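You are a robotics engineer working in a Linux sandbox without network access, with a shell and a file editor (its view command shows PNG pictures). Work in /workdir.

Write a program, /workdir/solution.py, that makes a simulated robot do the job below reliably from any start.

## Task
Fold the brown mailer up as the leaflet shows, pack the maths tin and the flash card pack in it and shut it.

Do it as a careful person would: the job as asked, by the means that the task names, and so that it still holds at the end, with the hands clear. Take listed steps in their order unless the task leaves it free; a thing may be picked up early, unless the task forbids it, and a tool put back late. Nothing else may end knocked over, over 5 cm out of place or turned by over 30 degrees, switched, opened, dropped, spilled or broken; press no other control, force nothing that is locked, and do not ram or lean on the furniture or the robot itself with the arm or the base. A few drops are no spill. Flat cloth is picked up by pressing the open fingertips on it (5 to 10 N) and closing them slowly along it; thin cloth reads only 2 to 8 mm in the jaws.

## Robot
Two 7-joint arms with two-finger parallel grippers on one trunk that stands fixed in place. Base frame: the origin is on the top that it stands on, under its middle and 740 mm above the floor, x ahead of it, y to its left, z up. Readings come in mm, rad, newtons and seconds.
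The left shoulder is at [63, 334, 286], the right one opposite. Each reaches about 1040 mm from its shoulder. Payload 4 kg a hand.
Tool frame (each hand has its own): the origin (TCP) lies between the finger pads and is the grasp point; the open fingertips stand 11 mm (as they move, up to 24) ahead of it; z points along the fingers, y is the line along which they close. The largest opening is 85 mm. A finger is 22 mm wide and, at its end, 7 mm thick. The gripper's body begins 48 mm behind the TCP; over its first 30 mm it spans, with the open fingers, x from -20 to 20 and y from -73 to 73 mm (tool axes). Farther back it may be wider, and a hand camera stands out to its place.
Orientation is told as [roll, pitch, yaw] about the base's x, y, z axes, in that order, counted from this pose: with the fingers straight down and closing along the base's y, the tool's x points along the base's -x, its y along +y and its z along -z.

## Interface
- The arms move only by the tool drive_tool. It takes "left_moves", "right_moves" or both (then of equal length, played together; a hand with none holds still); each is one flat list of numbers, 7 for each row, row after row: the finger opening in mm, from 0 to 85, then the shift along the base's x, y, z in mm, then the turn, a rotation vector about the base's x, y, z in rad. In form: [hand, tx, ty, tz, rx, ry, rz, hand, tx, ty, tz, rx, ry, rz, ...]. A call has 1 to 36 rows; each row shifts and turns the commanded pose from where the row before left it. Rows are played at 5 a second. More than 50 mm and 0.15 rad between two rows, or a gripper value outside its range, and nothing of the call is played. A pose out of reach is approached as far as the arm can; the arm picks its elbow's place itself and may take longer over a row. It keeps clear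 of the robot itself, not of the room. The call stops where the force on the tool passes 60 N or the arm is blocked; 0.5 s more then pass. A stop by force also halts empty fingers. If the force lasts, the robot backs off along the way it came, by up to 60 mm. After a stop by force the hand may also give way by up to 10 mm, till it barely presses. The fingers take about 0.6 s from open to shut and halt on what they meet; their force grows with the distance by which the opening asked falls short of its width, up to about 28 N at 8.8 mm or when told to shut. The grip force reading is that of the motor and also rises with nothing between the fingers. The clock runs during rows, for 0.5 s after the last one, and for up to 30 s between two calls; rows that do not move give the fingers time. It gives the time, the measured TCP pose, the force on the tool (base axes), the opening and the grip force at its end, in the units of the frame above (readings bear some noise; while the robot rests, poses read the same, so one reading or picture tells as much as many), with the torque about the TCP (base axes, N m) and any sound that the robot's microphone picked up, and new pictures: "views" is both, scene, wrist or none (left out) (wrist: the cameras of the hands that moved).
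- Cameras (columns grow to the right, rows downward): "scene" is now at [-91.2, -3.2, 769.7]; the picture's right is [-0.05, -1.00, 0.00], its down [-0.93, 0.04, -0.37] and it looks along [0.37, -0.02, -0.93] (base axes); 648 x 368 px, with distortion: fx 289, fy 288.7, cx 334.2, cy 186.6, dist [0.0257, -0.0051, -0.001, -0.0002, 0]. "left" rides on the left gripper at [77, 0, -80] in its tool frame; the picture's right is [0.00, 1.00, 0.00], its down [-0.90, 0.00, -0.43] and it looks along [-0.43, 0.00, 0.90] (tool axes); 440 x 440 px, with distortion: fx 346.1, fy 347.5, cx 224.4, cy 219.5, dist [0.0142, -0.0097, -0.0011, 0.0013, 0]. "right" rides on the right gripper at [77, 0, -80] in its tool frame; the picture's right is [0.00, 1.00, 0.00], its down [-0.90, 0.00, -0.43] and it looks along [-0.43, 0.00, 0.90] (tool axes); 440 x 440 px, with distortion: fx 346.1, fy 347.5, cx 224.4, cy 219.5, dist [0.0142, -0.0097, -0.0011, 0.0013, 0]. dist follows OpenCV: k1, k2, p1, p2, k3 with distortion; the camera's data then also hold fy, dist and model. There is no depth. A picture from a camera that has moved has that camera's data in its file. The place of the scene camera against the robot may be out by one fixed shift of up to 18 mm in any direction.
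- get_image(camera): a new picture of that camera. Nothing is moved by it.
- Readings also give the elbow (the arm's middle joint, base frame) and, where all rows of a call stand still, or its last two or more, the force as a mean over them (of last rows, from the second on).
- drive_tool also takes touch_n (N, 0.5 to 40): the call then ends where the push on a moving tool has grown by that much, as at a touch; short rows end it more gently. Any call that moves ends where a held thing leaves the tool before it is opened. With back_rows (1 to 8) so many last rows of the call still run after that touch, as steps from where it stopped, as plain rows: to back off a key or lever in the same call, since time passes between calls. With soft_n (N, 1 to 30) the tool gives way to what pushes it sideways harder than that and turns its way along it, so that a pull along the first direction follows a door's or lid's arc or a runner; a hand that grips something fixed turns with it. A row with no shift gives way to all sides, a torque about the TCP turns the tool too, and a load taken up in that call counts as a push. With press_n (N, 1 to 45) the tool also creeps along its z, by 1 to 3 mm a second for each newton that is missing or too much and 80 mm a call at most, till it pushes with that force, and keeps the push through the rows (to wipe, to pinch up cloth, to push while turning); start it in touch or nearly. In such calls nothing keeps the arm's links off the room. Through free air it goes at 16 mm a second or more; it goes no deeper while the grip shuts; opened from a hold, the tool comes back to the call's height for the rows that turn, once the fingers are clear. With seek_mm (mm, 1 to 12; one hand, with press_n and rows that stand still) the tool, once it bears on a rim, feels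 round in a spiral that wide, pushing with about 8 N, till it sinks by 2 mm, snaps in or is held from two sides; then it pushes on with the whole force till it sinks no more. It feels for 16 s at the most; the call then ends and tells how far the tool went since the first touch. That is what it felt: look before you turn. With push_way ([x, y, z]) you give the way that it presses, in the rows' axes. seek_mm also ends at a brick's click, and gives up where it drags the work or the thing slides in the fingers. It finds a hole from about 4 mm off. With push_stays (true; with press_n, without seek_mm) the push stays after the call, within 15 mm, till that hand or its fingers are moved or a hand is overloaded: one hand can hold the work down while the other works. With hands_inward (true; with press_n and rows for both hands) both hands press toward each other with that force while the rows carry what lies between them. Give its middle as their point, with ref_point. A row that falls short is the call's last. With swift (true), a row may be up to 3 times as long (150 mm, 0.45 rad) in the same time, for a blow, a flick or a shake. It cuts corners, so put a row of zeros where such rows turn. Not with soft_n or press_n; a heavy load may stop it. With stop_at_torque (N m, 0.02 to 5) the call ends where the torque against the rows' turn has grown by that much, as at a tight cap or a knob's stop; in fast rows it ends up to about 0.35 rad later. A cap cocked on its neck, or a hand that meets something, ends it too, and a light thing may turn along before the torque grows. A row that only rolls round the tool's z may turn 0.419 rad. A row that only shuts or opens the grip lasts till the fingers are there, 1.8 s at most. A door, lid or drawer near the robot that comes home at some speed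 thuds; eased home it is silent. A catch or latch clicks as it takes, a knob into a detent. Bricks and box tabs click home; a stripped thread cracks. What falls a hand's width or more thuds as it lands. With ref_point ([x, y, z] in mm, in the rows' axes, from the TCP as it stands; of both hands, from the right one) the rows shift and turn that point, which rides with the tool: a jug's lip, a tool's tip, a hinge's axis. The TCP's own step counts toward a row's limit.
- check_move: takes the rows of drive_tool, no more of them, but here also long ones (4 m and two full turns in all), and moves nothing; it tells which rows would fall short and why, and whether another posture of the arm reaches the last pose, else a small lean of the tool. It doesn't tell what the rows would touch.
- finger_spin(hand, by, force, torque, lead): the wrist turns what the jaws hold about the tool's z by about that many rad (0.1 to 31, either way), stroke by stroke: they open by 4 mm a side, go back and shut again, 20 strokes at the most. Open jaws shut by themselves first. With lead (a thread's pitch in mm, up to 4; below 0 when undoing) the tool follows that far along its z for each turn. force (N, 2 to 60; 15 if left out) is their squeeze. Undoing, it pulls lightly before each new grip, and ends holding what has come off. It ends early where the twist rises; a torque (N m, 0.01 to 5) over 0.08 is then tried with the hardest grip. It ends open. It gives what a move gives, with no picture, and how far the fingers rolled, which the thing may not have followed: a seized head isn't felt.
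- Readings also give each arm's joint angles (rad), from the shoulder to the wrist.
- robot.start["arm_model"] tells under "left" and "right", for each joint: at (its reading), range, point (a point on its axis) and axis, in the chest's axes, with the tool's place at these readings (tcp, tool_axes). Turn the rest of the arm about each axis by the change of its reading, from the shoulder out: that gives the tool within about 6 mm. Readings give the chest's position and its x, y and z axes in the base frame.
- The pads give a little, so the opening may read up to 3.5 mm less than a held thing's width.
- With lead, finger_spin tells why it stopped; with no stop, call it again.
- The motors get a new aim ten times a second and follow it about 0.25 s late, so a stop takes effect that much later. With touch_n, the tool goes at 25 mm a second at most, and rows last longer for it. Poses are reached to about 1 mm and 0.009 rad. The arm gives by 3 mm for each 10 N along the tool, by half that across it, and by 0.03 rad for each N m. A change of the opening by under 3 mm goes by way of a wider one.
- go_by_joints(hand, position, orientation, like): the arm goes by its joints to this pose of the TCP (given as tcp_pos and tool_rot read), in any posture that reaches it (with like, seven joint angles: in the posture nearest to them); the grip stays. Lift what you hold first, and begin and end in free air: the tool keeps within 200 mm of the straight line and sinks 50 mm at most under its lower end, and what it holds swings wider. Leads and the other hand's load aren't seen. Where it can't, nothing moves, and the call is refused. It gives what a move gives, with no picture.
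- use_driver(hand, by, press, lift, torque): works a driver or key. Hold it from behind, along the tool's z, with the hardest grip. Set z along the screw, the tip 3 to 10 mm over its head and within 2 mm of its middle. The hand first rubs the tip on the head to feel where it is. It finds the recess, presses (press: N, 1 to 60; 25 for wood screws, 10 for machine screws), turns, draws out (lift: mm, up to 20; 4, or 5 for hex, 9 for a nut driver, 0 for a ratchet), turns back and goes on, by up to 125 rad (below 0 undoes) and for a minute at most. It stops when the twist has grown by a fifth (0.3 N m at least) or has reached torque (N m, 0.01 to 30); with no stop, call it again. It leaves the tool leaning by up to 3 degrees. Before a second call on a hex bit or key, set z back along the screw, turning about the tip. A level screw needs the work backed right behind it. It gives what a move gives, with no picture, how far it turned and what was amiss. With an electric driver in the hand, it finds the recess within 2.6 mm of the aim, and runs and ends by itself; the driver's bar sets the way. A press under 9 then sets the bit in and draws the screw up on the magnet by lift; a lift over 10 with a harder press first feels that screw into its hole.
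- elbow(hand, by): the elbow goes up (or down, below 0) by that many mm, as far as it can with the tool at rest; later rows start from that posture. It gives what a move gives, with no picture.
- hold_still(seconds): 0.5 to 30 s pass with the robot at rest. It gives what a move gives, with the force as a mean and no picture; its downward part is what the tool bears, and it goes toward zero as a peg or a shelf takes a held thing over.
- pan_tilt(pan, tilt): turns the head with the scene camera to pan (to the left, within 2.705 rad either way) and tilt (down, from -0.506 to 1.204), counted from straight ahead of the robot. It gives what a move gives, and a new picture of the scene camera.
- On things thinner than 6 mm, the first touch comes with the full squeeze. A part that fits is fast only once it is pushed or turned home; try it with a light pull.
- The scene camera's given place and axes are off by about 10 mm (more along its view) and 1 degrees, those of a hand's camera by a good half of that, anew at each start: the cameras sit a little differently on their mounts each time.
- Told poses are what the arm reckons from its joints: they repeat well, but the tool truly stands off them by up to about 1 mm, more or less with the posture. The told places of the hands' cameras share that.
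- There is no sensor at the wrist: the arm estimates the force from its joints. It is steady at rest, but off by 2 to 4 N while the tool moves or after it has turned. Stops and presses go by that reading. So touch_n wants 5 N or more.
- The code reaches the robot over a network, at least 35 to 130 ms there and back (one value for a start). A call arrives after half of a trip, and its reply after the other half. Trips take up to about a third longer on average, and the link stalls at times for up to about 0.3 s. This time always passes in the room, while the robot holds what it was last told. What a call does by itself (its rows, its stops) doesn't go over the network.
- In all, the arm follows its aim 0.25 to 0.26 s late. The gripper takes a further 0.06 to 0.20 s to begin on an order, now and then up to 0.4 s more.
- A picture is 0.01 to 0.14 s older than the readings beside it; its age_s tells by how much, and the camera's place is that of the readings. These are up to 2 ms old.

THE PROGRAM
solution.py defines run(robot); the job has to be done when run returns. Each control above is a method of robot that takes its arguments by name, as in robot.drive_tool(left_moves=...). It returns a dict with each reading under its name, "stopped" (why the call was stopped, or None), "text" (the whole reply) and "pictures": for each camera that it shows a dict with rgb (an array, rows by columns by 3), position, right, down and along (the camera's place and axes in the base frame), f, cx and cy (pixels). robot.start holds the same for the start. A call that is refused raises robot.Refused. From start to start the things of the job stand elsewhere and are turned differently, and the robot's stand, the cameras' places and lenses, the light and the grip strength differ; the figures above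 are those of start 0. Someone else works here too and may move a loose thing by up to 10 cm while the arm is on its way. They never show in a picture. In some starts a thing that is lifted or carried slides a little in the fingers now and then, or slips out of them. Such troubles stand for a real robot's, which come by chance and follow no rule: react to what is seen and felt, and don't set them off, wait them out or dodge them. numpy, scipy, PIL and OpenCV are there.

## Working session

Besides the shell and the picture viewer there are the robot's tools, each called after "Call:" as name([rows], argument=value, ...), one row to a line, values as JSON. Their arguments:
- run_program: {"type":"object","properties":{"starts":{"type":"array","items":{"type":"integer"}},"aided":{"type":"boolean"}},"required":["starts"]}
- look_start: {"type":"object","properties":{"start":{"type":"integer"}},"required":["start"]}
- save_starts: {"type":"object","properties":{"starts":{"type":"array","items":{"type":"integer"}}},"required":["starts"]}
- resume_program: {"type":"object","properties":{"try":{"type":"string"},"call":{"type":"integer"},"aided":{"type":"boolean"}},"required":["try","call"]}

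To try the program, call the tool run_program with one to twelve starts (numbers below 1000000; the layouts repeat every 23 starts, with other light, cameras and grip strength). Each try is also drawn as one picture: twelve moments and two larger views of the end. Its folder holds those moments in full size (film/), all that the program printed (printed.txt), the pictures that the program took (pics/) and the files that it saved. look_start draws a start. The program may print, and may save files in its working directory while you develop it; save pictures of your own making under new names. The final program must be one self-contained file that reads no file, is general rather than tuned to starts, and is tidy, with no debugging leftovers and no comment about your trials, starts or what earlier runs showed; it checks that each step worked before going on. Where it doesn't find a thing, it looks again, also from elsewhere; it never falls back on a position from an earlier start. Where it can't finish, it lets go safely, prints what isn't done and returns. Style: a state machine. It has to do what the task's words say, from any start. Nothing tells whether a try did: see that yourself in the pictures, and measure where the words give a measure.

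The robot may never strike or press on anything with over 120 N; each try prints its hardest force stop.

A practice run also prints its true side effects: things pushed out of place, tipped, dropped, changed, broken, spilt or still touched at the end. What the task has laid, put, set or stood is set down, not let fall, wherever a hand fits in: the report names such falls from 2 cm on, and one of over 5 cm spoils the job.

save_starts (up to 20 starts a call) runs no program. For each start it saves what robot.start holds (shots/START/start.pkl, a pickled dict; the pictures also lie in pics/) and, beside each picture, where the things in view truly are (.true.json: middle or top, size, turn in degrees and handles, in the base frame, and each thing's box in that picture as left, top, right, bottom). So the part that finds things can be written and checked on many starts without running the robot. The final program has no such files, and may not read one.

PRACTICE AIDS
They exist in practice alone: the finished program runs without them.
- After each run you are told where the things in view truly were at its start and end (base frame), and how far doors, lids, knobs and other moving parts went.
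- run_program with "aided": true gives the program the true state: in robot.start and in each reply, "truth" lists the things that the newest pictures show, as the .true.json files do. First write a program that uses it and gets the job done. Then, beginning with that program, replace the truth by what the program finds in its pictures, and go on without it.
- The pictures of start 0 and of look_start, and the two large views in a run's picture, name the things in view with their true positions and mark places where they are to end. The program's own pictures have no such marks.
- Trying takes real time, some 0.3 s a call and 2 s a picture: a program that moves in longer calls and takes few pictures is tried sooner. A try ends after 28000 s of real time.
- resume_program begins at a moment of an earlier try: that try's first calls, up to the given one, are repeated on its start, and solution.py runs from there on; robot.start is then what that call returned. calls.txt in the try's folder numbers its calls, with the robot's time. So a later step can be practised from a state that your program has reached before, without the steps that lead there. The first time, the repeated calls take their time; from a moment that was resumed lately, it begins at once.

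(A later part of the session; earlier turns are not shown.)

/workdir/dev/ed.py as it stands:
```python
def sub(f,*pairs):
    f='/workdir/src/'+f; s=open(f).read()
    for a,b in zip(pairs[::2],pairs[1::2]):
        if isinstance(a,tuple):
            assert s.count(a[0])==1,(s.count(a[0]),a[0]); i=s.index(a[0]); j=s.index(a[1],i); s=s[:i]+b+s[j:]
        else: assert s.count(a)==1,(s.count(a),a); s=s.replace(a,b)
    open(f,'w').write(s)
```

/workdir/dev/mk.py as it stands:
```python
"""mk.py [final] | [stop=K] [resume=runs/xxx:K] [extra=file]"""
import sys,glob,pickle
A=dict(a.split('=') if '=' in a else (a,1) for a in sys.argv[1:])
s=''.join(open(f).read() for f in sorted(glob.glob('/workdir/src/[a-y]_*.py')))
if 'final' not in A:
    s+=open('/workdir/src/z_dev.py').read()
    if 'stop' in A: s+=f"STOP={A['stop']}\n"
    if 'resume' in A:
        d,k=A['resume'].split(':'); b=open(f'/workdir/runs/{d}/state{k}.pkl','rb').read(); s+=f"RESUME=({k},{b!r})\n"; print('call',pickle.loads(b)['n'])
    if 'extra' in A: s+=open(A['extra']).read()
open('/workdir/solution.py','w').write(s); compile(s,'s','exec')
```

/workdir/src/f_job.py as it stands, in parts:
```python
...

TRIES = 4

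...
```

```bash
cd /workdir; for s in 53 57; do echo "## $s"; awk '/^== 11/{f=1} /^== 12/{f=0} f' runs/087_start$s/log.txt | grep -v '^[0-9]* \. ' | cut -c1-130; done
```

```text
## 53
== 11 pack the flash cards from call 232 t 449.4
233 LOOK 1 0.99 230,8,-15 err 0,-3,0 front=87/85 back=88/88 feL=90/90 beL=90 oL=86/90 tL=81/90 iL=98/89 feR=87/90 beR=90 oR=91 tR=
238 SPOT flash True 0.97 208,406,0,-49,0 err 1,-1,0,0 tilt 0
239 MOVED shift:1308 flash 207,407,9,-49,0 > 268,392,9,-47,0
240 SLID flash None -0.64 true 50,36,0 tilt 0
251 LOOK 3 0.85 231,11,-15 err 1,0,0 front=88/85 back=87/88 feL=90/90 beL=90 oL=89/90 tL=81/90 iL=98/89 feR=86/90 beR=90 oR=89/90 
264 SPOT flash True 1.00 268,390,0,-47,0 err 0,-2,0,0 tilt 0
== 11 pack the flash cards from call 264 t 506.5
265 LOOK 1 0.99 230,8,-15 err 0,-3,0 front=87 back=88 feL=90 beL=90 oL=86 tL=81 iL=98 feR=87 beR=90 oR=91 tR=81 iR=98
270 SPOT flash True 1.00 268,391,0,-47,0 err 0,-1,0,0 tilt 0
272 SLID flash 0 0.90 true -1,0,0 tilt 0
274 SLID flash 0 0.90 true -1,-1,0 tilt 0
275 MOVED shift:1313 flash 268,392,9,-47,0 > 271,379,9,-52,0
275 !! shift:1313 stopped in row 8 (left hand): the held thing left the tool; th
287 LOOK 3 0.84 231,10,-15 err 1,-1,0 front=87/85 back=87 feL=90/90 beL=90 oL=89/90 tL=81/90 iL=98/89 feR=86/90 beR=90 oR=89/90 tR
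300 SPOT flash True 1.00 271,378,0,-52,0 err 0,-1,0,0 tilt 0
== 11 pack the flash cards from call 300 t 566.8
301 LOOK 1 1.00 230,8,-15 err 0,-3,0 front=87 back=88 feL=90 beL=90 oL=86 tL=81 iL=98 feR=87 beR=90 oR=91 tR=81 iR=98
306 SPOT flash True 1.00 271,379,0,-52,0 err 0,0,0,0 tilt 0
308 SLID flash 0 0.91 true 0,0,0 tilt 0
310 SLID flash 0 0.90 true -1,-1,0 tilt 0
311 MOVED shift:1313 flash 271,379,9,-52,0 > 234,8,88,-106,1
312 SLID flash 2 0.69 true -1,-1,-6 tilt 1
313 MOVED shift:1317 flash 234,8,88,-106,1 > 232,11,35,-106,1
314 MOVED shift:1318 flash 232,11,35,-106,1 > 232,10,29,-106,0
317 SPOT flash True 1.00 232,11,20,-106,0 err 0,1,0,0 tilt 0
## 57
== 11 pack the flash cards from call 232 t 439.5
233 LOOK 1 1.00 230,7,-15 err 0,-2,0 front=87/85 back=87/88 feL=90/90 beL=90 oL=87/90 tL=81/90 iL=98/90 feR=87/90 beR=89 oR=90 tR=
239 SPOT flash True 1.00 188,441,0,-35,0 err -1,0,0,-1 tilt 0
241 SLID flash 0 0.90 true 0,1,0 tilt 0
243 SLID flash 0 0.90 true 1,0,0 tilt 0
244 MOVED shift:1313 flash 189,441,9,-34,0 > 220,265,9,-30,0
256 LOOK 3 0.99 229,9,-15 err -1,0,0 front=86/85 back=87 feL=85/90 beL=90 oL=89/90 tL=81/90 iL=98/90 feR=84/90 beR=90/90 oR=89/90 
269 SPOT flash True 1.00 220,265,0,-31,0 err 0,0,0,-1 tilt 0
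== 11 pack the flash cards from call 269 t 503.9
270 LOOK 1 0.98 230,8,-15 err 0,-1,0 front=86 back=87 feL=89 beL=90 oL=88 tL=81 iL=98 feR=86 beR=90 oR=89 tR=81 iR=98
275 SPOT flash True 1.00 220,264,0,-31,0 err 0,-1,0,-1 tilt 0
277 SLID flash 0 0.94 true 0,1,0 tilt 0
279 SLID flash 0 0.95 true 0,1,0 tilt 0
280 MOVED shift:1313 flash 220,265,9,-30,0 > 234,7,93,-105,0
281 SLID flash 0 0.84 true 0,-1,0 tilt 0
282 MOVED shift:1317 flash 234,7,93,-105,0 > 231,8,40,-105,0
283 MOVED shift:1318 flash 231,8,40,-105,0 > 232,7,29,-105,0
286 SPOT flash True 1.00 231,8,20,-105,0 err -1,1,0,0 tilt 0
```

```bash
cd /workdir/dev; python3 - <<'E'
from ed import sub
sub('f_job.py','TRIES = 4','TRIES = 6')
E
python3 mk.py
```

```text
(no output)
```

Call:
run_program(starts=[58,59,60,61,62,64,65,66,67,68], aided=true)

```text
start 58: the program ran to its end; ended at 611 s after 310 calls; force stops 0; side effects: none; picture: runs/088_start58/film.png
truly, at the start (base frame, mm): brown mailer middle [277.0, 90.0, 2.0], turned 107.0 degrees; maths tin middle [68.0, -205.0, 9.0], turned 10.0 degrees; brown mailer inside top [274.0, 89.0, 3.0], turned 107.0 degrees; flash card pack middle [339.0, 395.0, 9.0], turned 94.0 degrees; brown mailer left front ear middle [410.0, -10.0, 2.0], turned to -0.0 degrees (shut 90.0, open 0.0); brown mailer left outer wall middle [319.0, -44.0, 2.0], turned to 0.0 degrees (shut 90.0, open 0.0); brown mailer left wall top middle [329.0, -77.0, 2.0], turned to 0.0 degrees (shut 90.0, open 0.0); brown mailer left inner wall middle [340.0, -110.0, 2.0], turned to 0.0 degrees (shut 90.0, open 0.0); brown mailer front wall middle [371.0, 119.0, 2.0], turned to 0.0 degrees (shut 90.0, open 0.0); brown mailer left back ear middle [225.0, -68.0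, 2.0], turned to 0.0 degrees (shut 90.0, open 0.0); brown mailer back wall middle [184.0, 61.0, 2.0], turned to -0.0 degrees (shut 90.0, open 0.0); brown mailer right front ear middle [330.0, 247.0, 2.0], turned to -0.0 degrees (shut 90.0, open 0.0); brown mailer right wall top middle [226.0, 257.0, 2.0], turned to 0.0 degrees (shut 90.0, open 0.0); brown mailer right outer wall middle [236.0, 224.0, 2.0], turned to 0.0 degrees (shut 90.0, open 0.0); brown mailer right inner wall middle [215.0, 290.0, 2.0], turned to 0.0 degrees (shut 90.0, open 0.0); brown mailer left lid wing middle [126.0, -83.0, 2.0], turned to 0.0 degrees (shut 90.0, open 0.0)
truly, at the end (base frame, mm): brown mailer middle [229.0, 4.0, 2.0], turned 54.0 degrees; brown mailer right wall top middle [291.0, 89.0, 65.0], turned to 89.7 degrees (shut 90.0, open 0.0); brown mailer right outer wall middle [293.0, 92.0, 33.0], turned to 89.5 degrees (shut 90.0, open 0.0); brown mailer right front ear middle [323.0, 66.0, 34.0], turned to 89.5 degrees (shut 90.0, open 0.0); brown mailer right inner wall middle [289.0, 86.0, 34.0], turned to 89.6 degrees (shut 90.0, open 0.0); brown mailer right lid wing middle [283.0, 78.0, 43.0], turned to 103.1 degrees (shut 90.0, open 0.0); brown mailer front wall middle [285.0, -37.0, 33.0], turned to 84.6 degrees (shut 90.0, open 0.0); brown mailer tuck flap middle [280.0, -33.0, 39.0], turned to 89.1 degrees (shut 90.0, open 0.0); brown mailer left front ear middle [199.0, -104.0, 34.0], turned to 89.5 degrees (shut 90.0, open 0.0); brown mailer left wall top middle [167.0, -81.0, 65.0], turned to 89.7 degrees (shut 90.0, open 0.0); brown mailer lid middle [227.0, 5.0, 66.0], turned to 89.6 degrees (shut 90.0, open 0.0); brown mailer left lid wing middle [174.0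, -70.0, 43.0], turned to 101.4 degrees (shut 90.0, open 0.0); brown mailer left outer wall middle [165.0, -84.0, 33.0], turned to 89.5 degrees (shut 90.0, open 0.0); brown mailer back wall middle [175.0, 44.0, 33.0], turned to 89.4 degrees (shut 90.0, open 0.0)
truly, parts that move: brown mailer left front ear turns from 90 (shut) to 0 (open) degrees: -0 at the start, -0 to 151.1 on the way, 89.5 at the end; brown mailer left outer wall turns from 90 (shut) to 0 (open) degrees: 0 at the start, 0 to 90.4 on the way, 89.5 at the end; brown mailer left wall top turns from 90 (shut) to 0 (open) degrees: 0 at the start, 0 to 99.1 on the way, 89.7 at the end; brown mailer left inner wall turns from 90 (shut) to 0 (open) degrees: 0 at the start, 0 to 109.1 on the way, 89.7 at the end; brown mailer front wall turns from 90 (shut) to 0 (open) degrees: 0 at the start, 0 to 89.9 on the way, 84.6 at the end; brown mailer left back ear turns from 90 (shut) to 0 (open) degrees: 0 at the start, 0 to 141.9 on the way, 89.6 at the end; brown mailer back wall turns from 90 (shut) to 0 (open) degrees: -0 at the start, -0 to 132.5 on the way, 89.4 at the end; brown mailer right front ear turns from 90 (shut) to 0 (open) degrees: -0 at the start, -0 to 151.8 on the way, 89.5 at the end
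The mailer is folded, packed and shut.

start 59: the program ran to its end; ended at 600 s after 305 calls; force stops 0; side effects: none; picture: runs/088_start59/film.png
truly, at the start (base frame, mm): brown mailer middle [202.0, 140.0, 2.0], turned 68.0 degrees; maths tin middle [118.0, -191.0, 9.0], turned -135.0 degrees; brown mailer inside top [198.0, 142.0, 3.0], turned 68.0 degrees; flash card pack middle [313.0, 550.0, 9.0], turned -28.0 degrees; brown mailer front wall middle [293.0, 104.0, 2.0], turned to 0.0 degrees (shut 90.0, open 0.0); brown mailer left front ear middle [242.0, -21.0, 2.0], turned to -0.0 degrees (shut 90.0, open 0.0); brown mailer right front ear middle [342.0, 230.0, 2.0], turned to -0.0 degrees (shut 90.0, open 0.0); brown mailer left outer wall middle [150.0, 10.0, 2.0], turned to 0.0 degrees (shut 90.0, open 0.0); brown mailer left wall top middle [138.0, -22.0, 2.0], turned to 0.0 degrees (shut 90.0, open 0.0); brown mailer left inner wall middle [125.0, -54.0, 2.0], turned to 0.0 degrees (shut 90.0, open 0.0); brown mailer right outer wall middle [254.0, 271.0, 2.0], turned to 0.0 degrees (shut 90.0, open 0.0); brown mailer right wall top middle [266.0, 303.0, 2.0], turned to 0.0 degrees (shut 90.0, open 0.0); brown mailer back wall middle [111.0, 176.0, 2.0], turned to -0.0 degrees (shut 90.0, open 0.0); brown mailer left back ear middle [62.0, 51.0, 2.0], turned to 0.0 degrees (shut 90.0, open 0.0)
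truly, at the end (base frame, mm): brown mailer middle [235.0, 0.0, 2.0], turned 54.0 degrees; brown mailer right wall top middle [297.0, 85.0, 65.0], turned to 88.4 degrees (shut 90.0, open 0.0); brown mailer right outer wall middle [299.0, 88.0, 33.0], turned to 89.5 degrees (shut 90.0, open 0.0); brown mailer right inner wall middle [295.0, 82.0, 34.0], turned to 91.0 degrees (shut 90.0, open 0.0); brown mailer right lid wing middle [288.0, 75.0, 43.0], turned to 103.1 degrees (shut 90.0, open 0.0); brown mailer right front ear middle [329.0, 62.0, 34.0], turned to 89.5 degrees (shut 90.0, open 0.0); brown mailer front wall middle [291.0, -40.0, 33.0], turned to 84.9 degrees (shut 90.0, open 0.0); brown mailer tuck flap middle [286.0, -37.0, 40.0], turned to 88.4 degrees (shut 90.0, open 0.0); brown mailer left front ear middle [205.0, -108.0, 34.0], turned to 89.5 degrees (shut 90.0, open 0.0); brown mailer left wall top middle [173.0, -84.0, 64.0], turned to 92.2 degrees (shut 90.0, open 0.0); brown mailer lid middle [232.0, 2.0, 66.0], turned to 90.1 degrees (shut 90.0, open 0.0); brown mailer left lid wing middle [180.0, -73.0, 43.0], turned to 101.3 degrees (shut 90.0, open 0.0); brown mailer left inner wall middle [175.0, -81.0, 33.0], turned to 87.2 degrees (shut 90.0, open 0.0); brown mailer left outer wall middle [171.0, -87.0, 33.0], turned to 89.5 degrees (shut 90.0, open 0.0); brown mailer back wall middle [181.0, 40.0, 33.0], turned to 88.4 degrees (shut 90.0, open 0.0)
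truly, parts that move: brown mailer front wall turns from 90 (shut) to 0 (open) degrees: 0 at the start, 0 to 90 on the way, 84.9 at the end; brown mailer left front ear turns from 90 (shut) to 0 (open) degrees: -0 at the start, -0 to 151.1 on the way, 89.5 at the end; brown mailer right front ear turns from 90 (shut) to 0 (open) degrees: -0 at the start, -0 to 152.3 on the way, 89.5 at the end; brown mailer left outer wall turns from 90 (shut) to 0 (open) degrees: 0 at the start, 0 to 90.4 on the way, 89.5 at the end; brown mailer left wall top turns from 90 (shut) to 0 (open) degrees: 0 at the start, 0 to 98 on the way, 92.2 at the end; brown mailer left inner wall turns from 90 (shut) to 0 (open) degrees: 0 at the start, 0 to 109.4 on the way, 87.2 at the end; brown mailer right outer wall turns from 90 (shut) to 0 (open) degrees: 0 at the start, 0 to 90.4 on the way, 89.5 at the end; brown mailer right wall top turns from 90 (shut) to 0 (open) degrees: 0 at the start, 0 to 95.9 on the way, 88.4 at the end
The mailer is folded, packed and shut.

start 60: the program ran to its end; ended at 659 s after 340 calls; force stops 0; side effects: none; picture: runs/088_start60/film.png
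truly, at the start (base frame, mm): brown mailer middle [205.0, 183.0, 2.0], turned 80.0 degrees; maths tin middle [174.0, -182.0, 9.0], turned -56.0 degrees; brown mailer inside top [201.0, 183.0, 3.0], turned 80.0 degrees; flash card pack middle [229.0, 561.0, 9.0], turned 25.0 degrees; brown mailer left front ear middle [277.0, 33.0, 2.0], turned to -0.0 degrees (shut 90.0, open 0.0); brown mailer front wall middle [302.0, 166.0, 2.0], turned to 0.0 degrees (shut 90.0, open 0.0); brown mailer left outer wall middle [181.0, 45.0, 2.0], turned to 0.0 degrees (shut 90.0, open 0.0); brown mailer left wall top middle [175.0, 11.0, 2.0], turned to 0.0 degrees (shut 90.0, open 0.0); brown mailer left inner wall middle [169.0, -23.0, 2.0], turned to 0.0 degrees (shut 90.0, open 0.0); brown mailer right inner wall middle [241.0, 389.0, 2.0], turned to 0.0 degrees (shut 90.0, open 0.0); brown mailer right front ear middle [324.0, 299.0, 2.0], turned to -0.0 degrees (shut 90.0, open 0.0); brown mailer right wall top middle [235.0, 355.0, 2.0], turned to 0.0 degrees (shut 90.0, open 0.0); brown mailer left back ear middle [87.0, 67.0, 2.0], turned to 0.0 degrees (shut 90.0, open 0.0); brown mailer right outer wall middle [229.0, 321.0, 2.0], turned to 0.0 degrees (shut 90.0, open 0.0); brown mailer back wall middle [109.0, 200.0, 2.0], turned to -0.0 degrees (shut 90.0, open 0.0)
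truly, at the end (base frame, mm): brown mailer middle [233.0, 0.0, 2.0], turned 52.0 degrees; brown mailer right wall top middle [298.0, 83.0, 65.0], turned to 89.0 degrees (shut 90.0, open 0.0); brown mailer right outer wall middle [300.0, 86.0, 33.0], turned to 89.5 degrees (shut 90.0, open 0.0); brown mailer right inner wall middle [296.0, 80.0, 34.0], turned to 90.3 degrees (shut 90.0, open 0.0); brown mailer right lid wing middle [288.0, 74.0, 43.0], turned to 103.2 degrees (shut 90.0, open 0.0); brown mailer right front ear middle [329.0, 59.0, 34.0], turned to 89.5 degrees (shut 90.0, open 0.0); brown mailer front wall middle [288.0, -43.0, 33.0], turned to 84.7 degrees (shut 90.0, open 0.0); brown mailer tuck flap middle [282.0, -38.0, 40.0], turned to 87.1 degrees (shut 90.0, open 0.0); brown mailer left front ear middle [199.0, -107.0, 34.0], turned to 89.5 degrees (shut 90.0, open 0.0); brown mailer left wall top middle [168.0, -82.0, 65.0], turned to 90.4 degrees (shut 90.0, open 0.0); brown mailer lid middle [230.0, 3.0, 66.0], turned to 91.2 degrees (shut 90.0, open 0.0); brown mailer left lid wing middle [174.0, -71.0, 43.0], turned to 101.6 degrees (shut 90.0, open 0.0); brown mailer left inner wall middle [171.0, -79.0, 33.0], turned to 88.9 degrees (shut 90.0, open 0.0); brown mailer left outer wall middle [166.0, -85.0, 33.0], turned to 89.5 degrees (shut 90.0, open 0.0); brown mailer back wall middle [180.0, 42.0, 33.0], turned to 87.3 degrees (shut 90.0, open 0.0)
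truly, parts that move: brown mailer left front ear turns from 90 (shut) to 0 (open) degrees: -0 at the start, -0 to 150.6 on the way, 89.5 at the end; brown mailer front wall turns from 90 (shut) to 0 (open) degrees: 0 at the start, 0 to 90 on the way, 84.7 at the end; brown mailer left outer wall turns from 90 (shut) to 0 (open) degrees: 0 at the start, 0 to 90.4 on the way, 89.5 at the end; brown mailer left wall top turns from 90 (shut) to 0 (open) degrees: 0 at the start, 0 to 99.1 on the way, 90.4 at the end; brown mailer left inner wall turns from 90 (shut) to 0 (open) degrees: 0 at the start, 0 to 108.4 on the way, 88.9 at the end; brown mailer right inner wall turns from 90 (shut) to 0 (open) degrees: 0 at the start, 0 to 108.9 on the way, 90.3 at the end; brown mailer right front ear turns from 90 (shut) to 0 (open) degrees: -0 at the start, -0 to 152.2 on the way, 89.5 at the end; brown mailer right wall top turns from 90 (shut) to 0 (open) degrees: 0 at the start, 0 to 95.3 on the way, 89 at the end
Could not pack the maths tin: the maths tin is not under the hand
The mailer is folded, packed and shut.

start 61: the program ran to its end; ended at 589 s after 305 calls; force stops 0; side effects: none; picture: runs/088_start61/film.png
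truly, at the start (base frame, mm): brown mailer middle [234.0, 136.0, 2.0], turned 73.0 degrees; maths tin middle [150.0, -188.0, 9.0], turned 54.0 degrees; brown mailer inside top [230.0, 138.0, 3.0], turned 73.0 degrees; flash card pack middle [174.0, 518.0, 9.0], turned -172.0 degrees; brown mailer left front ear middle [287.0, -21.0, 2.0], turned to -0.0 degrees (shut 90.0, open 0.0); brown mailer front wall middle [327.0, 108.0, 2.0], turned to 0.0 degrees (shut 90.0, open 0.0); brown mailer left outer wall middle [193.0, 2.0, 2.0], turned to 0.0 degrees (shut 90.0, open 0.0); brown mailer left wall top middle [183.0, -31.0, 2.0], turned to 0.0 degrees (shut 90.0, open 0.0); brown mailer left inner wall middle [173.0, -64.0, 2.0], turned to 0.0 degrees (shut 90.0, open 0.0); brown mailer right front ear middle [366.0, 237.0, 2.0], turned to -0.0 degrees (shut 90.0, open 0.0); leaflet middle [-145.0, 540.0, 133.0], turned 93.0 degrees; brown mailer left back ear middle [102.0, 36.0, 2.0], turned to 0.0 degrees (shut 90.0, open 0.0); brown mailer right outer wall middle [275.0, 270.0, 2.0], turned to 0.0 degrees (shut 90.0, open 0.0); brown mailer back wall middle [140.0, 165.0, 2.0], turned to -0.0 degrees (shut 90.0, open 0.0); brown mailer right wall top middle [285.0, 304.0, 2.0], turned to 0.0 degrees (shut 90.0, open 0.0); brown mailer right inner wall middle [295.0, 336.0, 2.0], turned to 0.0 degrees (shut 90.0, open 0.0)
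truly, at the end (base frame, mm): brown mailer middle [234.0, 3.0, 2.0], turned 54.0 degrees; brown mailer right wall top middle [296.0, 88.0, 65.0], turned to 89.5 degrees (shut 90.0, open 0.0); brown mailer right outer wall middle [298.0, 91.0, 33.0], turned to 89.5 degrees (shut 90.0, open 0.0); brown mailer right inner wall middle [294.0, 85.0, 34.0], turned to 89.8 degrees (shut 90.0, open 0.0); brown mailer right lid wing middle [287.0, 78.0, 43.0], turned to 103.2 degrees (shut 90.0, open 0.0); brown mailer right front ear middle [328.0, 65.0, 34.0], turned to 89.5 degrees (shut 90.0, open 0.0); brown mailer front wall middle [290.0, -38.0, 33.0], turned to 85.0 degrees (shut 90.0, open 0.0); brown mailer tuck flap middle [285.0, -34.0, 38.0], turned to 87.9 degrees (shut 90.0, open 0.0); brown mailer left front ear middle [203.0, -105.0, 34.0], turned to 89.5 degrees (shut 90.0, open 0.0); brown mailer left wall top middle [172.0, -82.0, 64.0], turned to 93.0 degrees (shut 90.0, open 0.0); brown mailer lid middle [231.0, 5.0, 66.0], turned to 90.7 degrees (shut 90.0, open 0.0); brown mailer left lid wing middle [178.0, -70.0, 42.0], turned to 101.3 degrees (shut 90.0, open 0.0); brown mailer left inner wall middle [174.0, -78.0, 33.0], turned to 86.4 degrees (shut 90.0, open 0.0); brown mailer left outer wall middle [170.0, -84.0, 33.0], turned to 89.6 degrees (shut 90.0, open 0.0); brown mailer back wall middle [180.0, 43.0, 33.0], turned to 88.4 degrees (shut 90.0, open 0.0)
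truly, parts that move: brown mailer left front ear turns from 90 (shut) to 0 (open) degrees: -0 at the start, -0 to 151.7 on the way, 89.5 at the end; brown mailer front wall turns from 90 (shut) to 0 (open) degrees: 0 at the start, 0 to 89.8 on the way, 85 at the end; brown mailer left outer wall turns from 90 (shut) to 0 (open) degrees: 0 at the start, 0 to 90.4 on the way, 89.6 at the end; brown mailer left wall top turns from 90 (shut) to 0 (open) degrees: 0 at the start, 0 to 98.4 on the way, 93 at the end; brown mailer left inner wall turns from 90 (shut) to 0 (open) degrees: 0 at the start, 0 to 106.2 on the way, 86.4 at the end; brown mailer right front ear turns from 90 (shut) to 0 (open) degrees: -0 at the start, -0 to 151.8 on the way, 89.5 at the end; brown mailer left back ear turns from 90 (shut) to 0 (open) degrees: 0 at the start, 0 to 143.1 on the way, 89.6 at the end; brown mailer right outer wall turns from 90 (shut) to 0 (open) degrees: 0 at the start, 0 to 90.4 on the way, 89.5 at the end
The mailer is folded, packed and shut.

start 62: the program ran to its end; ended at 627 s after 328 calls; force stops 0; side effects: none; picture: runs/088_start62/film.png
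truly, at the start (base frame, mm): brown mailer middle [171.0, 14.0, 2.0], turned 100.0 degrees; maths tin middle [202.0, -367.0, 9.0], turned -158.0 degrees; brown mailer inside top [167.0, 13.0, 3.0], turned 100.0 degrees; flash card pack middle [217.0, 353.0, 9.0], turned 176.0 degrees; brown mailer left front ear middle [290.0, -103.0, 2.0], turned to -0.0 degrees (shut 90.0, open 0.0); brown mailer right front ear middle [244.0, 163.0, 2.0], turned to -0.0 degrees (shut 90.0, open 0.0); brown mailer left inner wall middle [207.0, -192.0, 2.0], turned to 0.0 degrees (shut 90.0, open 0.0); brown mailer front wall middle [268.0, 30.0, 2.0], turned to 0.0 degrees (shut 90.0, open 0.0); brown mailer left wall top middle [201.0, -159.0, 2.0], turned to 0.0 degrees (shut 90.0, open 0.0); brown mailer left outer wall middle [195.0, -124.0, 2.0], turned to 0.0 degrees (shut 90.0, open 0.0); brown mailer right outer wall middle [147.0, 152.0, 2.0], turned to 0.0 degrees (shut 90.0, open 0.0); brown mailer right wall top middle [141.0, 186.0, 2.0], turned to 0.0 degrees (shut 90.0, open 0.0); brown mailer right inner wall middle [136.0, 220.0, 2.0], turned to 0.0 degrees (shut 90.0, open 0.0)
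truly, at the end (base frame, mm): brown mailer middle [225.0, 5.0, 2.0], turned 53.0 degrees; brown mailer right wall top middle [289.0, 89.0, 65.0], turned to 89.7 degrees (shut 90.0, open 0.0); brown mailer right outer wall middle [291.0, 91.0, 33.0], turned to 89.5 degrees (shut 90.0, open 0.0); brown mailer right front ear middle [320.0, 65.0, 34.0], turned to 89.5 degrees (shut 90.0, open 0.0); brown mailer right inner wall middle [286.0, 86.0, 34.0], turned to 89.7 degrees (shut 90.0, open 0.0); brown mailer right lid wing middle [279.0, 79.0, 43.0], turned to 103.2 degrees (shut 90.0, open 0.0); brown mailer front wall middle [281.0, -37.0, 33.0], turned to 85.0 degrees (shut 90.0, open 0.0); brown mailer tuck flap middle [276.0, -33.0, 39.0], turned to 87.9 degrees (shut 90.0, open 0.0); brown mailer left front ear middle [194.0, -103.0, 34.0], turned to 89.5 degrees (shut 90.0, open 0.0); brown mailer left wall top middle [162.0, -80.0, 64.0], turned to 93.0 degrees (shut 90.0, open 0.0); brown mailer lid middle [223.0, 7.0, 66.0], turned to 90.6 degrees (shut 90.0, open 0.0); brown mailer left lid wing middle [169.0, -68.0, 43.0], turned to 101.3 degrees (shut 90.0, open 0.0); brown mailer left inner wall middle [165.0, -76.0, 33.0], turned to 86.4 degrees (shut 90.0, open 0.0); brown mailer left outer wall middle [160.0, -82.0, 33.0], turned to 89.5 degrees (shut 90.0, open 0.0); brown mailer back wall middle [171.0, 45.0, 33.0], turned to 88.2 degrees (shut 90.0, open 0.0)
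truly, parts that move: brown mailer left front ear turns from 90 (shut) to 0 (open) degrees: -0 at the start, -0 to 150.5 on the way, 89.5 at the end; brown mailer right front ear turns from 90 (shut) to 0 (open) degrees: -0 at the start, -0 to 151.3 on the way, 89.5 at the end; brown mailer left inner wall turns from 90 (shut) to 0 (open) degrees: 0 at the start, 0 to 102 on the way, 86.4 at the end; brown mailer front wall turns from 90 (shut) to 0 (open) degrees: 0 at the start, 0 to 90 on the way, 85 at the end; brown mailer left wall top turns from 90 (shut) to 0 (open) degrees: 0 at the start, 0 to 99.2 on the way, 93 at the end; brown mailer left outer wall turns from 90 (shut) to 0 (open) degrees: 0 at the start, 0 to 90.4 on the way, 89.5 at the end; brown mailer right outer wall turns from 90 (shut) to 0 (open) degrees: 0 at the start, 0 to 90.4 on the way, 89.5 at the end; brown mailer right wall top turns from 90 (shut) to 0 (open) degrees: 0 at the start, 0 to 97.7 on the way, 89.7 at the end
The mailer is folded, packed and shut.

start 64: the program ran to its end; ended at 675 s after 329 calls; force stops 0; side effects: none; picture: runs/088_start64/film.png
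truly, at the start (base frame, mm): brown mailer middle [162.0, 145.0, 2.0], turned 101.0 degrees; maths tin middle [93.0, -162.0, 9.0], turned 15.0 degrees; brown mailer inside top [159.0, 144.0, 3.0], turned 101.0 degrees; flash card pack middle [203.0, 611.0, 9.0], turned -95.0 degrees; brown mailer left front ear middle [282.0, 30.0, 2.0], turned to -0.0 degrees (shut 90.0, open 0.0); brown mailer front wall middle [259.0, 163.0, 2.0], turned to 0.0 degrees (shut 90.0, open 0.0); brown mailer left outer wall middle [188.0, 7.0, 2.0], turned to 0.0 degrees (shut 90.0, open 0.0); brown mailer left wall top middle [195.0, -27.0, 2.0], turned to 0.0 degrees (shut 90.0, open 0.0); brown mailer left inner wall middle [201.0, -61.0, 2.0], turned to 0.0 degrees (shut 90.0, open 0.0); brown mailer left back ear middle [92.0, -5.0, 2.0], turned to 0.0 degrees (shut 90.0, open 0.0); brown mailer right front ear middle [233.0, 295.0, 2.0], turned to -0.0 degrees (shut 90.0, open 0.0); brown mailer back wall middle [66.0, 127.0, 2.0], turned to -0.0 degrees (shut 90.0, open 0.0); leaflet middle [-151.0, 559.0, 133.0], turned 101.0 degrees; brown mailer right outer wall middle [137.0, 283.0, 2.0], turned to 0.0 degrees (shut 90.0, open 0.0); brown mailer right wall top middle [130.0, 317.0, 2.0], turned to 0.0 degrees (shut 90.0, open 0.0)
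truly, at the end (base frame, mm): brown mailer middle [208.0, 9.0, 2.0], turned 53.0 degrees; brown mailer right wall top middle [272.0, 93.0, 65.0], turned to 89.9 degrees (shut 90.0, open 0.0); brown mailer right outer wall middle [274.0, 96.0, 33.0], turned to 89.5 degrees (shut 90.0, open 0.0); brown mailer right front ear middle [303.0, 69.0, 34.0], turned to 89.5 degrees (shut 90.0, open 0.0); brown mailer right inner wall middle [269.0, 90.0, 34.0], turned to 89.4 degrees (shut 90.0, open 0.0); brown mailer right lid wing middle [263.0, 83.0, 43.0], turned to 103.2 degrees (shut 90.0, open 0.0); brown mailer front wall middle [263.0, -32.0, 33.0], turned to 85.0 degrees (shut 90.0, open 0.0); brown mailer tuck flap middle [259.0, -29.0, 39.0], turned to 89.3 degrees (shut 90.0, open 0.0); brown mailer left front ear middle [176.0, -98.0, 34.0], turned to 89.5 degrees (shut 90.0, open 0.0); brown mailer lid middle [206.0, 11.0, 66.0], turned to 89.3 degrees (shut 90.0, open 0.0); brown mailer left wall top middle [144.0, -74.0, 64.0], turned to 92.8 degrees (shut 90.0, open 0.0); brown mailer left lid wing middle [152.0, -64.0, 43.0], turned to 101.3 degrees (shut 90.0, open 0.0); brown mailer left inner wall middle [147.0, -71.0, 33.0], turned to 86.5 degrees (shut 90.0, open 0.0); brown mailer left outer wall middle [142.0, -77.0, 33.0], turned to 89.6 degrees (shut 90.0, open 0.0); brown mailer back wall middle [155.0, 50.0, 33.0], turned to 89.3 degrees (shut 90.0, open 0.0)
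truly, parts that move: brown mailer left front ear turns from 90 (shut) to 0 (open) degrees: -0 at the start, -0 to 152 on the way, 89.5 at the end; brown mailer front wall turns from 90 (shut) to 0 (open) degrees: 0 at the start, 0 to 90.1 on the way, 85 at the end; brown mailer left outer wall turns from 90 (shut) to 0 (open) degrees: 0 at the start, -0.2 to 90.4 on the way, 89.6 at the end; brown mailer left wall top turns from 90 (shut) to 0 (open) degrees: 0 at the start, 0 to 99.3 on the way, 92.8 at the end; brown mailer left inner wall turns from 90 (shut) to 0 (open) degrees: 0 at the start, 0 to 109 on the way, 86.5 at the end; brown mailer left back ear turns from 90 (shut) to 0 (open) degrees: 0 at the start, -0.8 to 143.2 on the way, 89.6 at the end; brown mailer right front ear turns from 90 (shut) to 0 (open) degrees: -0 at the start, -0 to 150.7 on the way, 89.5 at the end; brown mailer back wall turns from 90 (shut) to 0 (open) degrees: -0 at the start, -0 to 134.8 on the way, 89.3 at the end
Could not shut the lid: the lid has caught on a wall
The mailer is folded, packed and shut.

start 65: the program ran to its end; ended at 607 s after 317 calls; force stops 0; side effects: none; picture: runs/088_start65/film.png
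truly, at the start (base frame, mm): brown mailer middle [191.0, 99.0, 2.0], turned 113.0 degrees; maths tin middle [40.0, -178.0, 9.0], turned -178.0 degrees; brown mailer inside top [187.0, 97.0, 3.0], turned 113.0 degrees; flash card pack middle [227.0, 430.0, 9.0], turned 7.0 degrees; brown mailer left front ear middle [333.0, 13.0, 2.0], turned to -0.0 degrees (shut 90.0, open 0.0); brown mailer front wall middle [281.0, 138.0, 2.0], turned to 0.0 degrees (shut 90.0, open 0.0); brown mailer left outer wall middle [247.0, -30.0, 2.0], turned to 0.0 degrees (shut 90.0, open 0.0); brown mailer left wall top middle [260.0, -62.0, 2.0], turned to 0.0 degrees (shut 90.0, open 0.0); brown mailer left inner wall middle [274.0, -93.0, 2.0], turned to 0.0 degrees (shut 90.0, open 0.0); brown mailer right front ear middle [226.0, 261.0, 2.0], turned to -0.0 degrees (shut 90.0, open 0.0); brown mailer left back ear middle [156.0, -63.0, 2.0], turned to 0.0 degrees (shut 90.0, open 0.0); brown mailer back wall middle [101.0, 60.0, 2.0], turned to -0.0 degrees (shut 90.0, open 0.0); brown mailer right outer wall middle [135.0, 227.0, 2.0], turned to 0.0 degrees (shut 90.0, open 0.0)
truly, at the end (base frame, mm): brown mailer middle [229.0, 5.0, 2.0], turned 53.0 degrees; brown mailer right wall top middle [292.0, 89.0, 65.0], turned to 88.8 degrees (shut 90.0, open 0.0); brown mailer right outer wall middle [294.0, 91.0, 33.0], turned to 89.5 degrees (shut 90.0, open 0.0); brown mailer right inner wall middle [290.0, 86.0, 34.0], turned to 90.5 degrees (shut 90.0, open 0.0); brown mailer right front ear middle [323.0, 65.0, 34.0], turned to 89.5 degrees (shut 90.0, open 0.0); brown mailer right lid wing middle [282.0, 79.0, 43.0], turned to 103.2 degrees (shut 90.0, open 0.0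); brown mailer front wall middle [284.0, -37.0, 33.0], turned to 84.8 degrees (shut 90.0, open 0.0); brown mailer tuck flap middle [278.0, -33.0, 39.0], turned to 87.4 degrees (shut 90.0, open 0.0); brown mailer left front ear middle [197.0, -103.0, 34.0], turned to 89.5 degrees (shut 90.0, open 0.0); brown mailer left wall top middle [165.0, -79.0, 64.0], turned to 91.8 degrees (shut 90.0, open 0.0); brown mailer lid middle [225.0, 7.0, 66.0], turned to 91.1 degrees (shut 90.0, open 0.0); brown mailer left lid wing middle [171.0, -68.0, 43.0], turned to 101.2 degrees (shut 90.0, open 0.0); brown mailer left inner wall middle [167.0, -76.0, 33.0], turned to 87.6 degrees (shut 90.0, open 0.0); brown mailer left outer wall middle [163.0, -82.0, 33.0], turned to 89.5 degrees (shut 90.0, open 0.0); brown mailer back wall middle [174.0, 46.0, 33.0], turned to 87.6 degrees (shut 90.0, open 0.0)
truly, parts that move: brown mailer left front ear turns from 90 (shut) to 0 (open) degrees: -0 at the start, -0 to 149.6 on the way, 89.5 at the end; brown mailer front wall turns from 90 (shut) to 0 (open) degrees: 0 at the start, 0 to 90.1 on the way, 84.8 at the end; brown mailer left outer wall turns from 90 (shut) to 0 (open) degrees: 0 at the start, 0 to 90.4 on the way, 89.5 at the end; brown mailer left wall top turns from 90 (shut) to 0 (open) degrees: 0 at the start, 0 to 99.1 on the way, 91.8 at the end; brown mailer left inner wall turns from 90 (shut) to 0 (open) degrees: 0 at the start, 0 to 99.5 on the way, 87.6 at the end; brown mailer right front ear turns from 90 (shut) to 0 (open) degrees: -0 at the start, -0 to 151.6 on the way, 89.5 at the end; brown mailer left back ear turns from 90 (shut) to 0 (open) degrees: 0 at the start, 0 to 145.8 on the way, 89.6 at the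 end; brown mailer back wall turns from 90 (shut) to 0 (open) degrees: -0 at the start, -0 to 132.9 on the way, 87.6 at the end
The mailer is folded, packed and shut.

start 66: the program ran to its end; ended at 675 s after 341 calls; force stops 0; side effects: none; picture: runs/088_start66/film.png
truly, at the start (base frame, mm): brown mailer middle [219.0, -6.0, 2.0], turned 114.0 degrees; maths tin middle [195.0, -356.0, 9.0], turned -128.0 degrees; brown mailer inside top [215.0, -8.0, 3.0], turned 114.0 degrees; flash card pack middle [234.0, 364.0, 9.0], turned 91.0 degrees; brown mailer right front ear middle [252.0, 156.0, 2.0], turned to -0.0 degrees (shut 90.0, open 0.0); brown mailer left inner wall middle [304.0, -198.0, 2.0], turned to 0.0 degrees (shut 90.0, open 0.0); brown mailer front wall middle [308.0, 33.0, 2.0], turned to 0.0 degrees (shut 90.0, open 0.0); brown mailer left front ear middle [362.0, -90.0, 2.0], turned to -0.0 degrees (shut 90.0, open 0.0); brown mailer left wall top middle [290.0, -166.0, 2.0], turned to 0.0 degrees (shut 90.0, open 0.0); brown mailer left outer wall middle [276.0, -134.0, 2.0], turned to 0.0 degrees (shut 90.0, open 0.0); brown mailer right outer wall middle [162.0, 121.0, 2.0], turned to 0.0 degrees (shut 90.0, open 0.0); brown mailer right wall top middle [148.0, 153.0, 2.0], turned to 0.0 degrees (shut 90.0, open 0.0); brown mailer right inner wall middle [134.0, 185.0, 2.0], turned to 0.0 degrees (shut 90.0, open 0.0)
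truly, at the end (base frame, mm): brown mailer middle [235.0, 0.0, 2.0], turned 55.0 degrees; brown mailer right wall top middle [296.0, 86.0, 65.0], turned to 85.4 degrees (shut 90.0, open 0.0); brown mailer right outer wall middle [298.0, 89.0, 33.0], turned to 89.6 degrees (shut 90.0, open 0.0); brown mailer right inner wall middle [294.0, 83.0, 34.0], turned to 94.0 degrees (shut 90.0, open 0.0); brown mailer right front ear middle [328.0, 63.0, 34.0], turned to 89.5 degrees (shut 90.0, open 0.0); brown mailer right lid wing middle [287.0, 76.0, 43.0], turned to 103.2 degrees (shut 90.0, open 0.0); brown mailer front wall middle [292.0, -40.0, 33.0], turned to 84.6 degrees (shut 90.0, open 0.0); brown mailer tuck flap middle [287.0, -36.0, 38.0], turned to 88.0 degrees (shut 90.0, open 0.0); brown mailer left front ear middle [207.0, -108.0, 34.0], turned to 89.5 degrees (shut 90.0, open 0.0); brown mailer left wall top middle [175.0, -86.0, 65.0], turned to 89.6 degrees (shut 90.0, open 0.0); brown mailer left lid wing middle [181.0, -74.0, 42.0], turned to 101.2 degrees (shut 90.0, open 0.0); brown mailer lid middle [233.0, 2.0, 65.0], turned to 90.7 degrees (shut 90.0, open 0.0); brown mailer left outer wall middle [173.0, -88.0, 33.0], turned to 89.5 degrees (shut 90.0, open 0.0); brown mailer back wall middle [180.0, 39.0, 33.0], turned to 88.5 degrees (shut 90.0, open 0.0)
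truly, parts that move: brown mailer right front ear turns from 90 (shut) to 0 (open) degrees: -0 at the start, -0 to 151.7 on the way, 89.5 at the end; brown mailer left inner wall turns from 90 (shut) to 0 (open) degrees: 0 at the start, 0 to 109.7 on the way, 89.7 at the end; brown mailer front wall turns from 90 (shut) to 0 (open) degrees: 0 at the start, 0 to 91.1 on the way, 84.6 at the end; brown mailer left front ear turns from 90 (shut) to 0 (open) degrees: -0 at the start, -0 to 150.7 on the way, 89.5 at the end; brown mailer left wall top turns from 90 (shut) to 0 (open) degrees: 0 at the start, 0 to 98.3 on the way, 89.6 at the end; brown mailer left outer wall turns from 90 (shut) to 0 (open) degrees: 0 at the start, 0 to 90.4 on the way, 89.5 at the end; brown mailer right outer wall turns from 90 (shut) to 0 (open) degrees: 0 at the start, 0 to 90.4 on the way, 89.6 at the end; brown mailer right wall top turns from 90 (shut) to 0 (open) degrees: 0 at the start, 0 to 94.2 on the way, 85.4 at the end
Could not pack the flash cards: the flash card pack has been moved
The mailer is folded, packed and shut.

start 67: the program ran to its end; ended at 620 s after 326 calls; force stops 0; side effects: none; picture: runs/088_start67/film.png
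truly, at the start (base frame, mm): brown mailer middle [236.0, -24.0, 2.0], turned 117.0 degrees; maths tin middle [250.0, -328.0, 9.0], turned 180.0 degrees; brown mailer inside top [232.0, -26.0, 3.0], turned 117.0 degrees; flash card pack middle [307.0, 299.0, 9.0], turned 122.0 degrees; brown mailer left inner wall middle [330.0, -211.0, 2.0], turned to 0.0 degrees (shut 90.0, open 0.0); brown mailer left front ear middle [383.0, -101.0, 2.0], turned to -0.0 degrees (shut 90.0, open 0.0); brown mailer left wall top middle [315.0, -181.0, 2.0], turned to 0.0 degrees (shut 90.0, open 0.0); brown mailer left outer wall middle [299.0, -149.0, 2.0], turned to 0.0 degrees (shut 90.0, open 0.0); brown mailer front wall middle [323.0, 20.0, 2.0], turned to 0.0 degrees (shut 90.0, open 0.0); brown mailer right front ear middle [262.0, 139.0, 2.0], turned to -0.0 degrees (shut 90.0, open 0.0); brown mailer left back ear middle [210.0, -188.0, 2.0], turned to 0.0 degrees (shut 90.0, open 0.0); brown mailer right outer wall middle [173.0, 100.0, 2.0], turned to 0.0 degrees (shut 90.0, open 0.0); brown mailer right wall top middle [157.0, 132.0, 2.0], turned to 0.0 degrees (shut 90.0, open 0.0); brown mailer left lid wing middle [115.0, -221.0, 2.0], turned to 0.0 degrees (shut 90.0, open 0.0); brown mailer right inner wall middle [142.0, 162.0, 2.0], turned to 0.0 degrees (shut 90.0, open 0.0); brown mailer back wall middle [148.0, -69.0, 2.0], turned to -0.0 degrees (shut 90.0, open 0.0)
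truly, at the end (base frame, mm): brown mailer middle [222.0, 3.0, 2.0], turned 53.0 degrees; brown mailer right wall top middle [286.0, 86.0, 65.0], turned to 86.3 degrees (shut 90.0, open 0.0); brown mailer right outer wall middle [288.0, 89.0, 33.0], turned to 89.5 degrees (shut 90.0, open 0.0); brown mailer right inner wall middle [284.0, 83.0, 34.0], turned to 93.0 degrees (shut 90.0, open 0.0); brown mailer right front ear middle [318.0, 62.0, 34.0], turned to 89.5 degrees (shut 90.0, open 0.0); brown mailer right lid wing middle [277.0, 77.0, 43.0], turned to 103.2 degrees (shut 90.0, open 0.0); brown mailer front wall middle [278.0, -39.0, 33.0], turned to 84.6 degrees (shut 90.0, open 0.0); brown mailer tuck flap middle [272.0, -35.0, 39.0], turned to 87.7 degrees (shut 90.0, open 0.0); brown mailer left front ear middle [190.0, -105.0, 34.0], turned to 89.5 degrees (shut 90.0, open 0.0); brown mailer left wall top middle [158.0, -81.0, 65.0], turned to 89.4 degrees (shut 90.0, open 0.0); brown mailer lid middle [219.0, 5.0, 66.0], turned to 90.8 degrees (shut 90.0, open 0.0); brown mailer left lid wing middle [165.0, -69.0, 43.0], turned to 101.8 degrees (shut 90.0, open 0.0); brown mailer left inner wall middle [161.0, -78.0, 34.0], turned to 90.0 degrees (shut 90.0, open 0.0); brown mailer left outer wall middle [156.0, -83.0, 33.0], turned to 89.5 degrees (shut 90.0, open 0.0); brown mailer back wall middle [169.0, 44.0, 33.0], turned to 88.0 degrees (shut 90.0, open 0.0)
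truly, parts that move: brown mailer left inner wall turns from 90 (shut) to 0 (open) degrees: 0 at the start, 0 to 109.4 on the way, 90 at the end; brown mailer left front ear turns from 90 (shut) to 0 (open) degrees: -0 at the start, -0 to 150.8 on the way, 89.5 at the end; brown mailer left wall top turns from 90 (shut) to 0 (open) degrees: 0 at the start, 0 to 99.1 on the way, 89.4 at the end; brown mailer left outer wall turns from 90 (shut) to 0 (open) degrees: 0 at the start, -0.1 to 90.4 on the way, 89.5 at the end; brown mailer front wall turns from 90 (shut) to 0 (open) degrees: 0 at the start, 0 to 90 on the way, 84.6 at the end; brown mailer right front ear turns from 90 (shut) to 0 (open) degrees: -0 at the start, -0 to 150.7 on the way, 89.5 at the end; brown mailer left back ear turns from 90 (shut) to 0 (open) degrees: 0 at the start, 0 to 145.6 on the way, 89.6 at the end; brown mailer right outer wall turns from 90 (shut) to 0 (open) degrees: 0 at the start, 0 to 90.4 on the way, 89.5 at the end
The mailer is folded, packed and shut.

start 68: the program ran to its end; ended at 720 s after 375 calls; force stops 0; side effects: none; picture: runs/088_start68/film.png
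truly, at the start (base frame, mm): brown mailer middle [154.0, 121.0, 2.0], turned 87.0 degrees; maths tin middle [179.0, -219.0, 9.0], turned 36.0 degrees; brown mailer inside top [150.0, 122.0, 3.0], turned 87.0 degrees; flash card pack middle [201.0, 528.0, 9.0], turned -179.0 degrees; brown mailer left front ear middle [244.0, -18.0, 2.0], turned to -0.0 degrees (shut 90.0, open 0.0); brown mailer front wall middle [252.0, 116.0, 2.0], turned to 0.0 degrees (shut 90.0, open 0.0); brown mailer left outer wall middle [147.0, -18.0, 2.0], turned to 0.0 degrees (shut 90.0, open 0.0); brown mailer right front ear middle [258.0, 251.0, 2.0], turned to -0.0 degrees (shut 90.0, open 0.0); brown mailer left wall top middle [145.0, -53.0, 2.0], turned to 0.0 degrees (shut 90.0, open 0.0); brown mailer left inner wall middle [143.0, -88.0, 2.0], turned to 0.0 degrees (shut 90.0, open 0.0); brown mailer right outer wall middle [162.0, 261.0, 2.0], turned to 0.0 degrees (shut 90.0, open 0.0); brown mailer left back ear middle [50.0, -8.0, 2.0], turned to 0.0 degrees (shut 90.0, open 0.0); brown mailer back wall middle [56.0, 127.0, 2.0], turned to -0.0 degrees (shut 90.0, open 0.0); brown mailer right wall top middle [164.0, 296.0, 2.0], turned to 0.0 degrees (shut 90.0, open 0.0)
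truly, at the end (base frame, mm): brown mailer middle [235.0, 1.0, 2.0], turned 55.0 degrees; brown mailer right wall top middle [296.0, 87.0, 65.0], turned to 84.7 degrees (shut 90.0, open 0.0); brown mailer right outer wall middle [298.0, 90.0, 33.0], turned to 89.6 degrees (shut 90.0, open 0.0); brown mailer right inner wall middle [294.0, 84.0, 34.0], turned to 94.6 degrees (shut 90.0, open 0.0); brown mailer right front ear middle [328.0, 64.0, 34.0], turned to 89.5 degrees (shut 90.0, open 0.0); brown mailer right lid wing middle [287.0, 77.0, 43.0], turned to 103.2 degrees (shut 90.0, open 0.0); brown mailer front wall middle [292.0, -39.0, 33.0], turned to 84.8 degrees (shut 90.0, open 0.0); brown mailer tuck flap middle [286.0, -35.0, 39.0], turned to 87.2 degrees (shut 90.0, open 0.0); brown mailer left front ear middle [207.0, -108.0, 34.0], turned to 89.5 degrees (shut 90.0, open 0.0); brown mailer left wall top middle [174.0, -85.0, 64.0], turned to 91.1 degrees (shut 90.0, open 0.0); brown mailer lid middle [232.0, 3.0, 66.0], turned to 91.3 degrees (shut 90.0, open 0.0); brown mailer left lid wing middle [180.0, -73.0, 43.0], turned to 101.1 degrees (shut 90.0, open 0.0); brown mailer left inner wall middle [177.0, -82.0, 33.0], turned to 88.2 degrees (shut 90.0, open 0.0); brown mailer left outer wall middle [173.0, -88.0, 33.0], turned to 89.5 degrees (shut 90.0, open 0.0); brown mailer back wall middle [180.0, 40.0, 33.0], turned to 87.7 degrees (shut 90.0, open 0.0)
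truly, parts that move: brown mailer left front ear turns from 90 (shut) to 0 (open) degrees: -0 at the start, -0 to 151 on the way, 89.5 at the end; brown mailer front wall turns from 90 (shut) to 0 (open) degrees: 0 at the start, 0 to 90.1 on the way, 84.8 at the end; brown mailer left outer wall turns from 90 (shut) to 0 (open) degrees: 0 at the start, 0 to 90.4 on the way, 89.5 at the end; brown mailer right front ear turns from 90 (shut) to 0 (open) degrees: -0 at the start, -0 to 148.1 on the way, 89.5 at the end; brown mailer left wall top turns from 90 (shut) to 0 (open) degrees: 0 at the start, 0 to 98.2 on the way, 91.1 at the end; brown mailer left inner wall turns from 90 (shut) to 0 (open) degrees: 0 at the start, 0 to 109.8 on the way, 88.2 at the end; brown mailer right outer wall turns from 90 (shut) to 0 (open) degrees: 0 at the start, 0 to 90.4 on the way, 89.6 at the end; brown mailer left back ear turns from 90 (shut) to 0 (open) degrees: 0 at the start, -0.7 to 141.8 on the way, 89.6 at the end
Could not make room: the maths tin is not under the hand
Could not make room: stopped in row 29 (left hand): the held thing left the tool; the commanded pose is now the measured one
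The mailer is folded, packed and shut.
```

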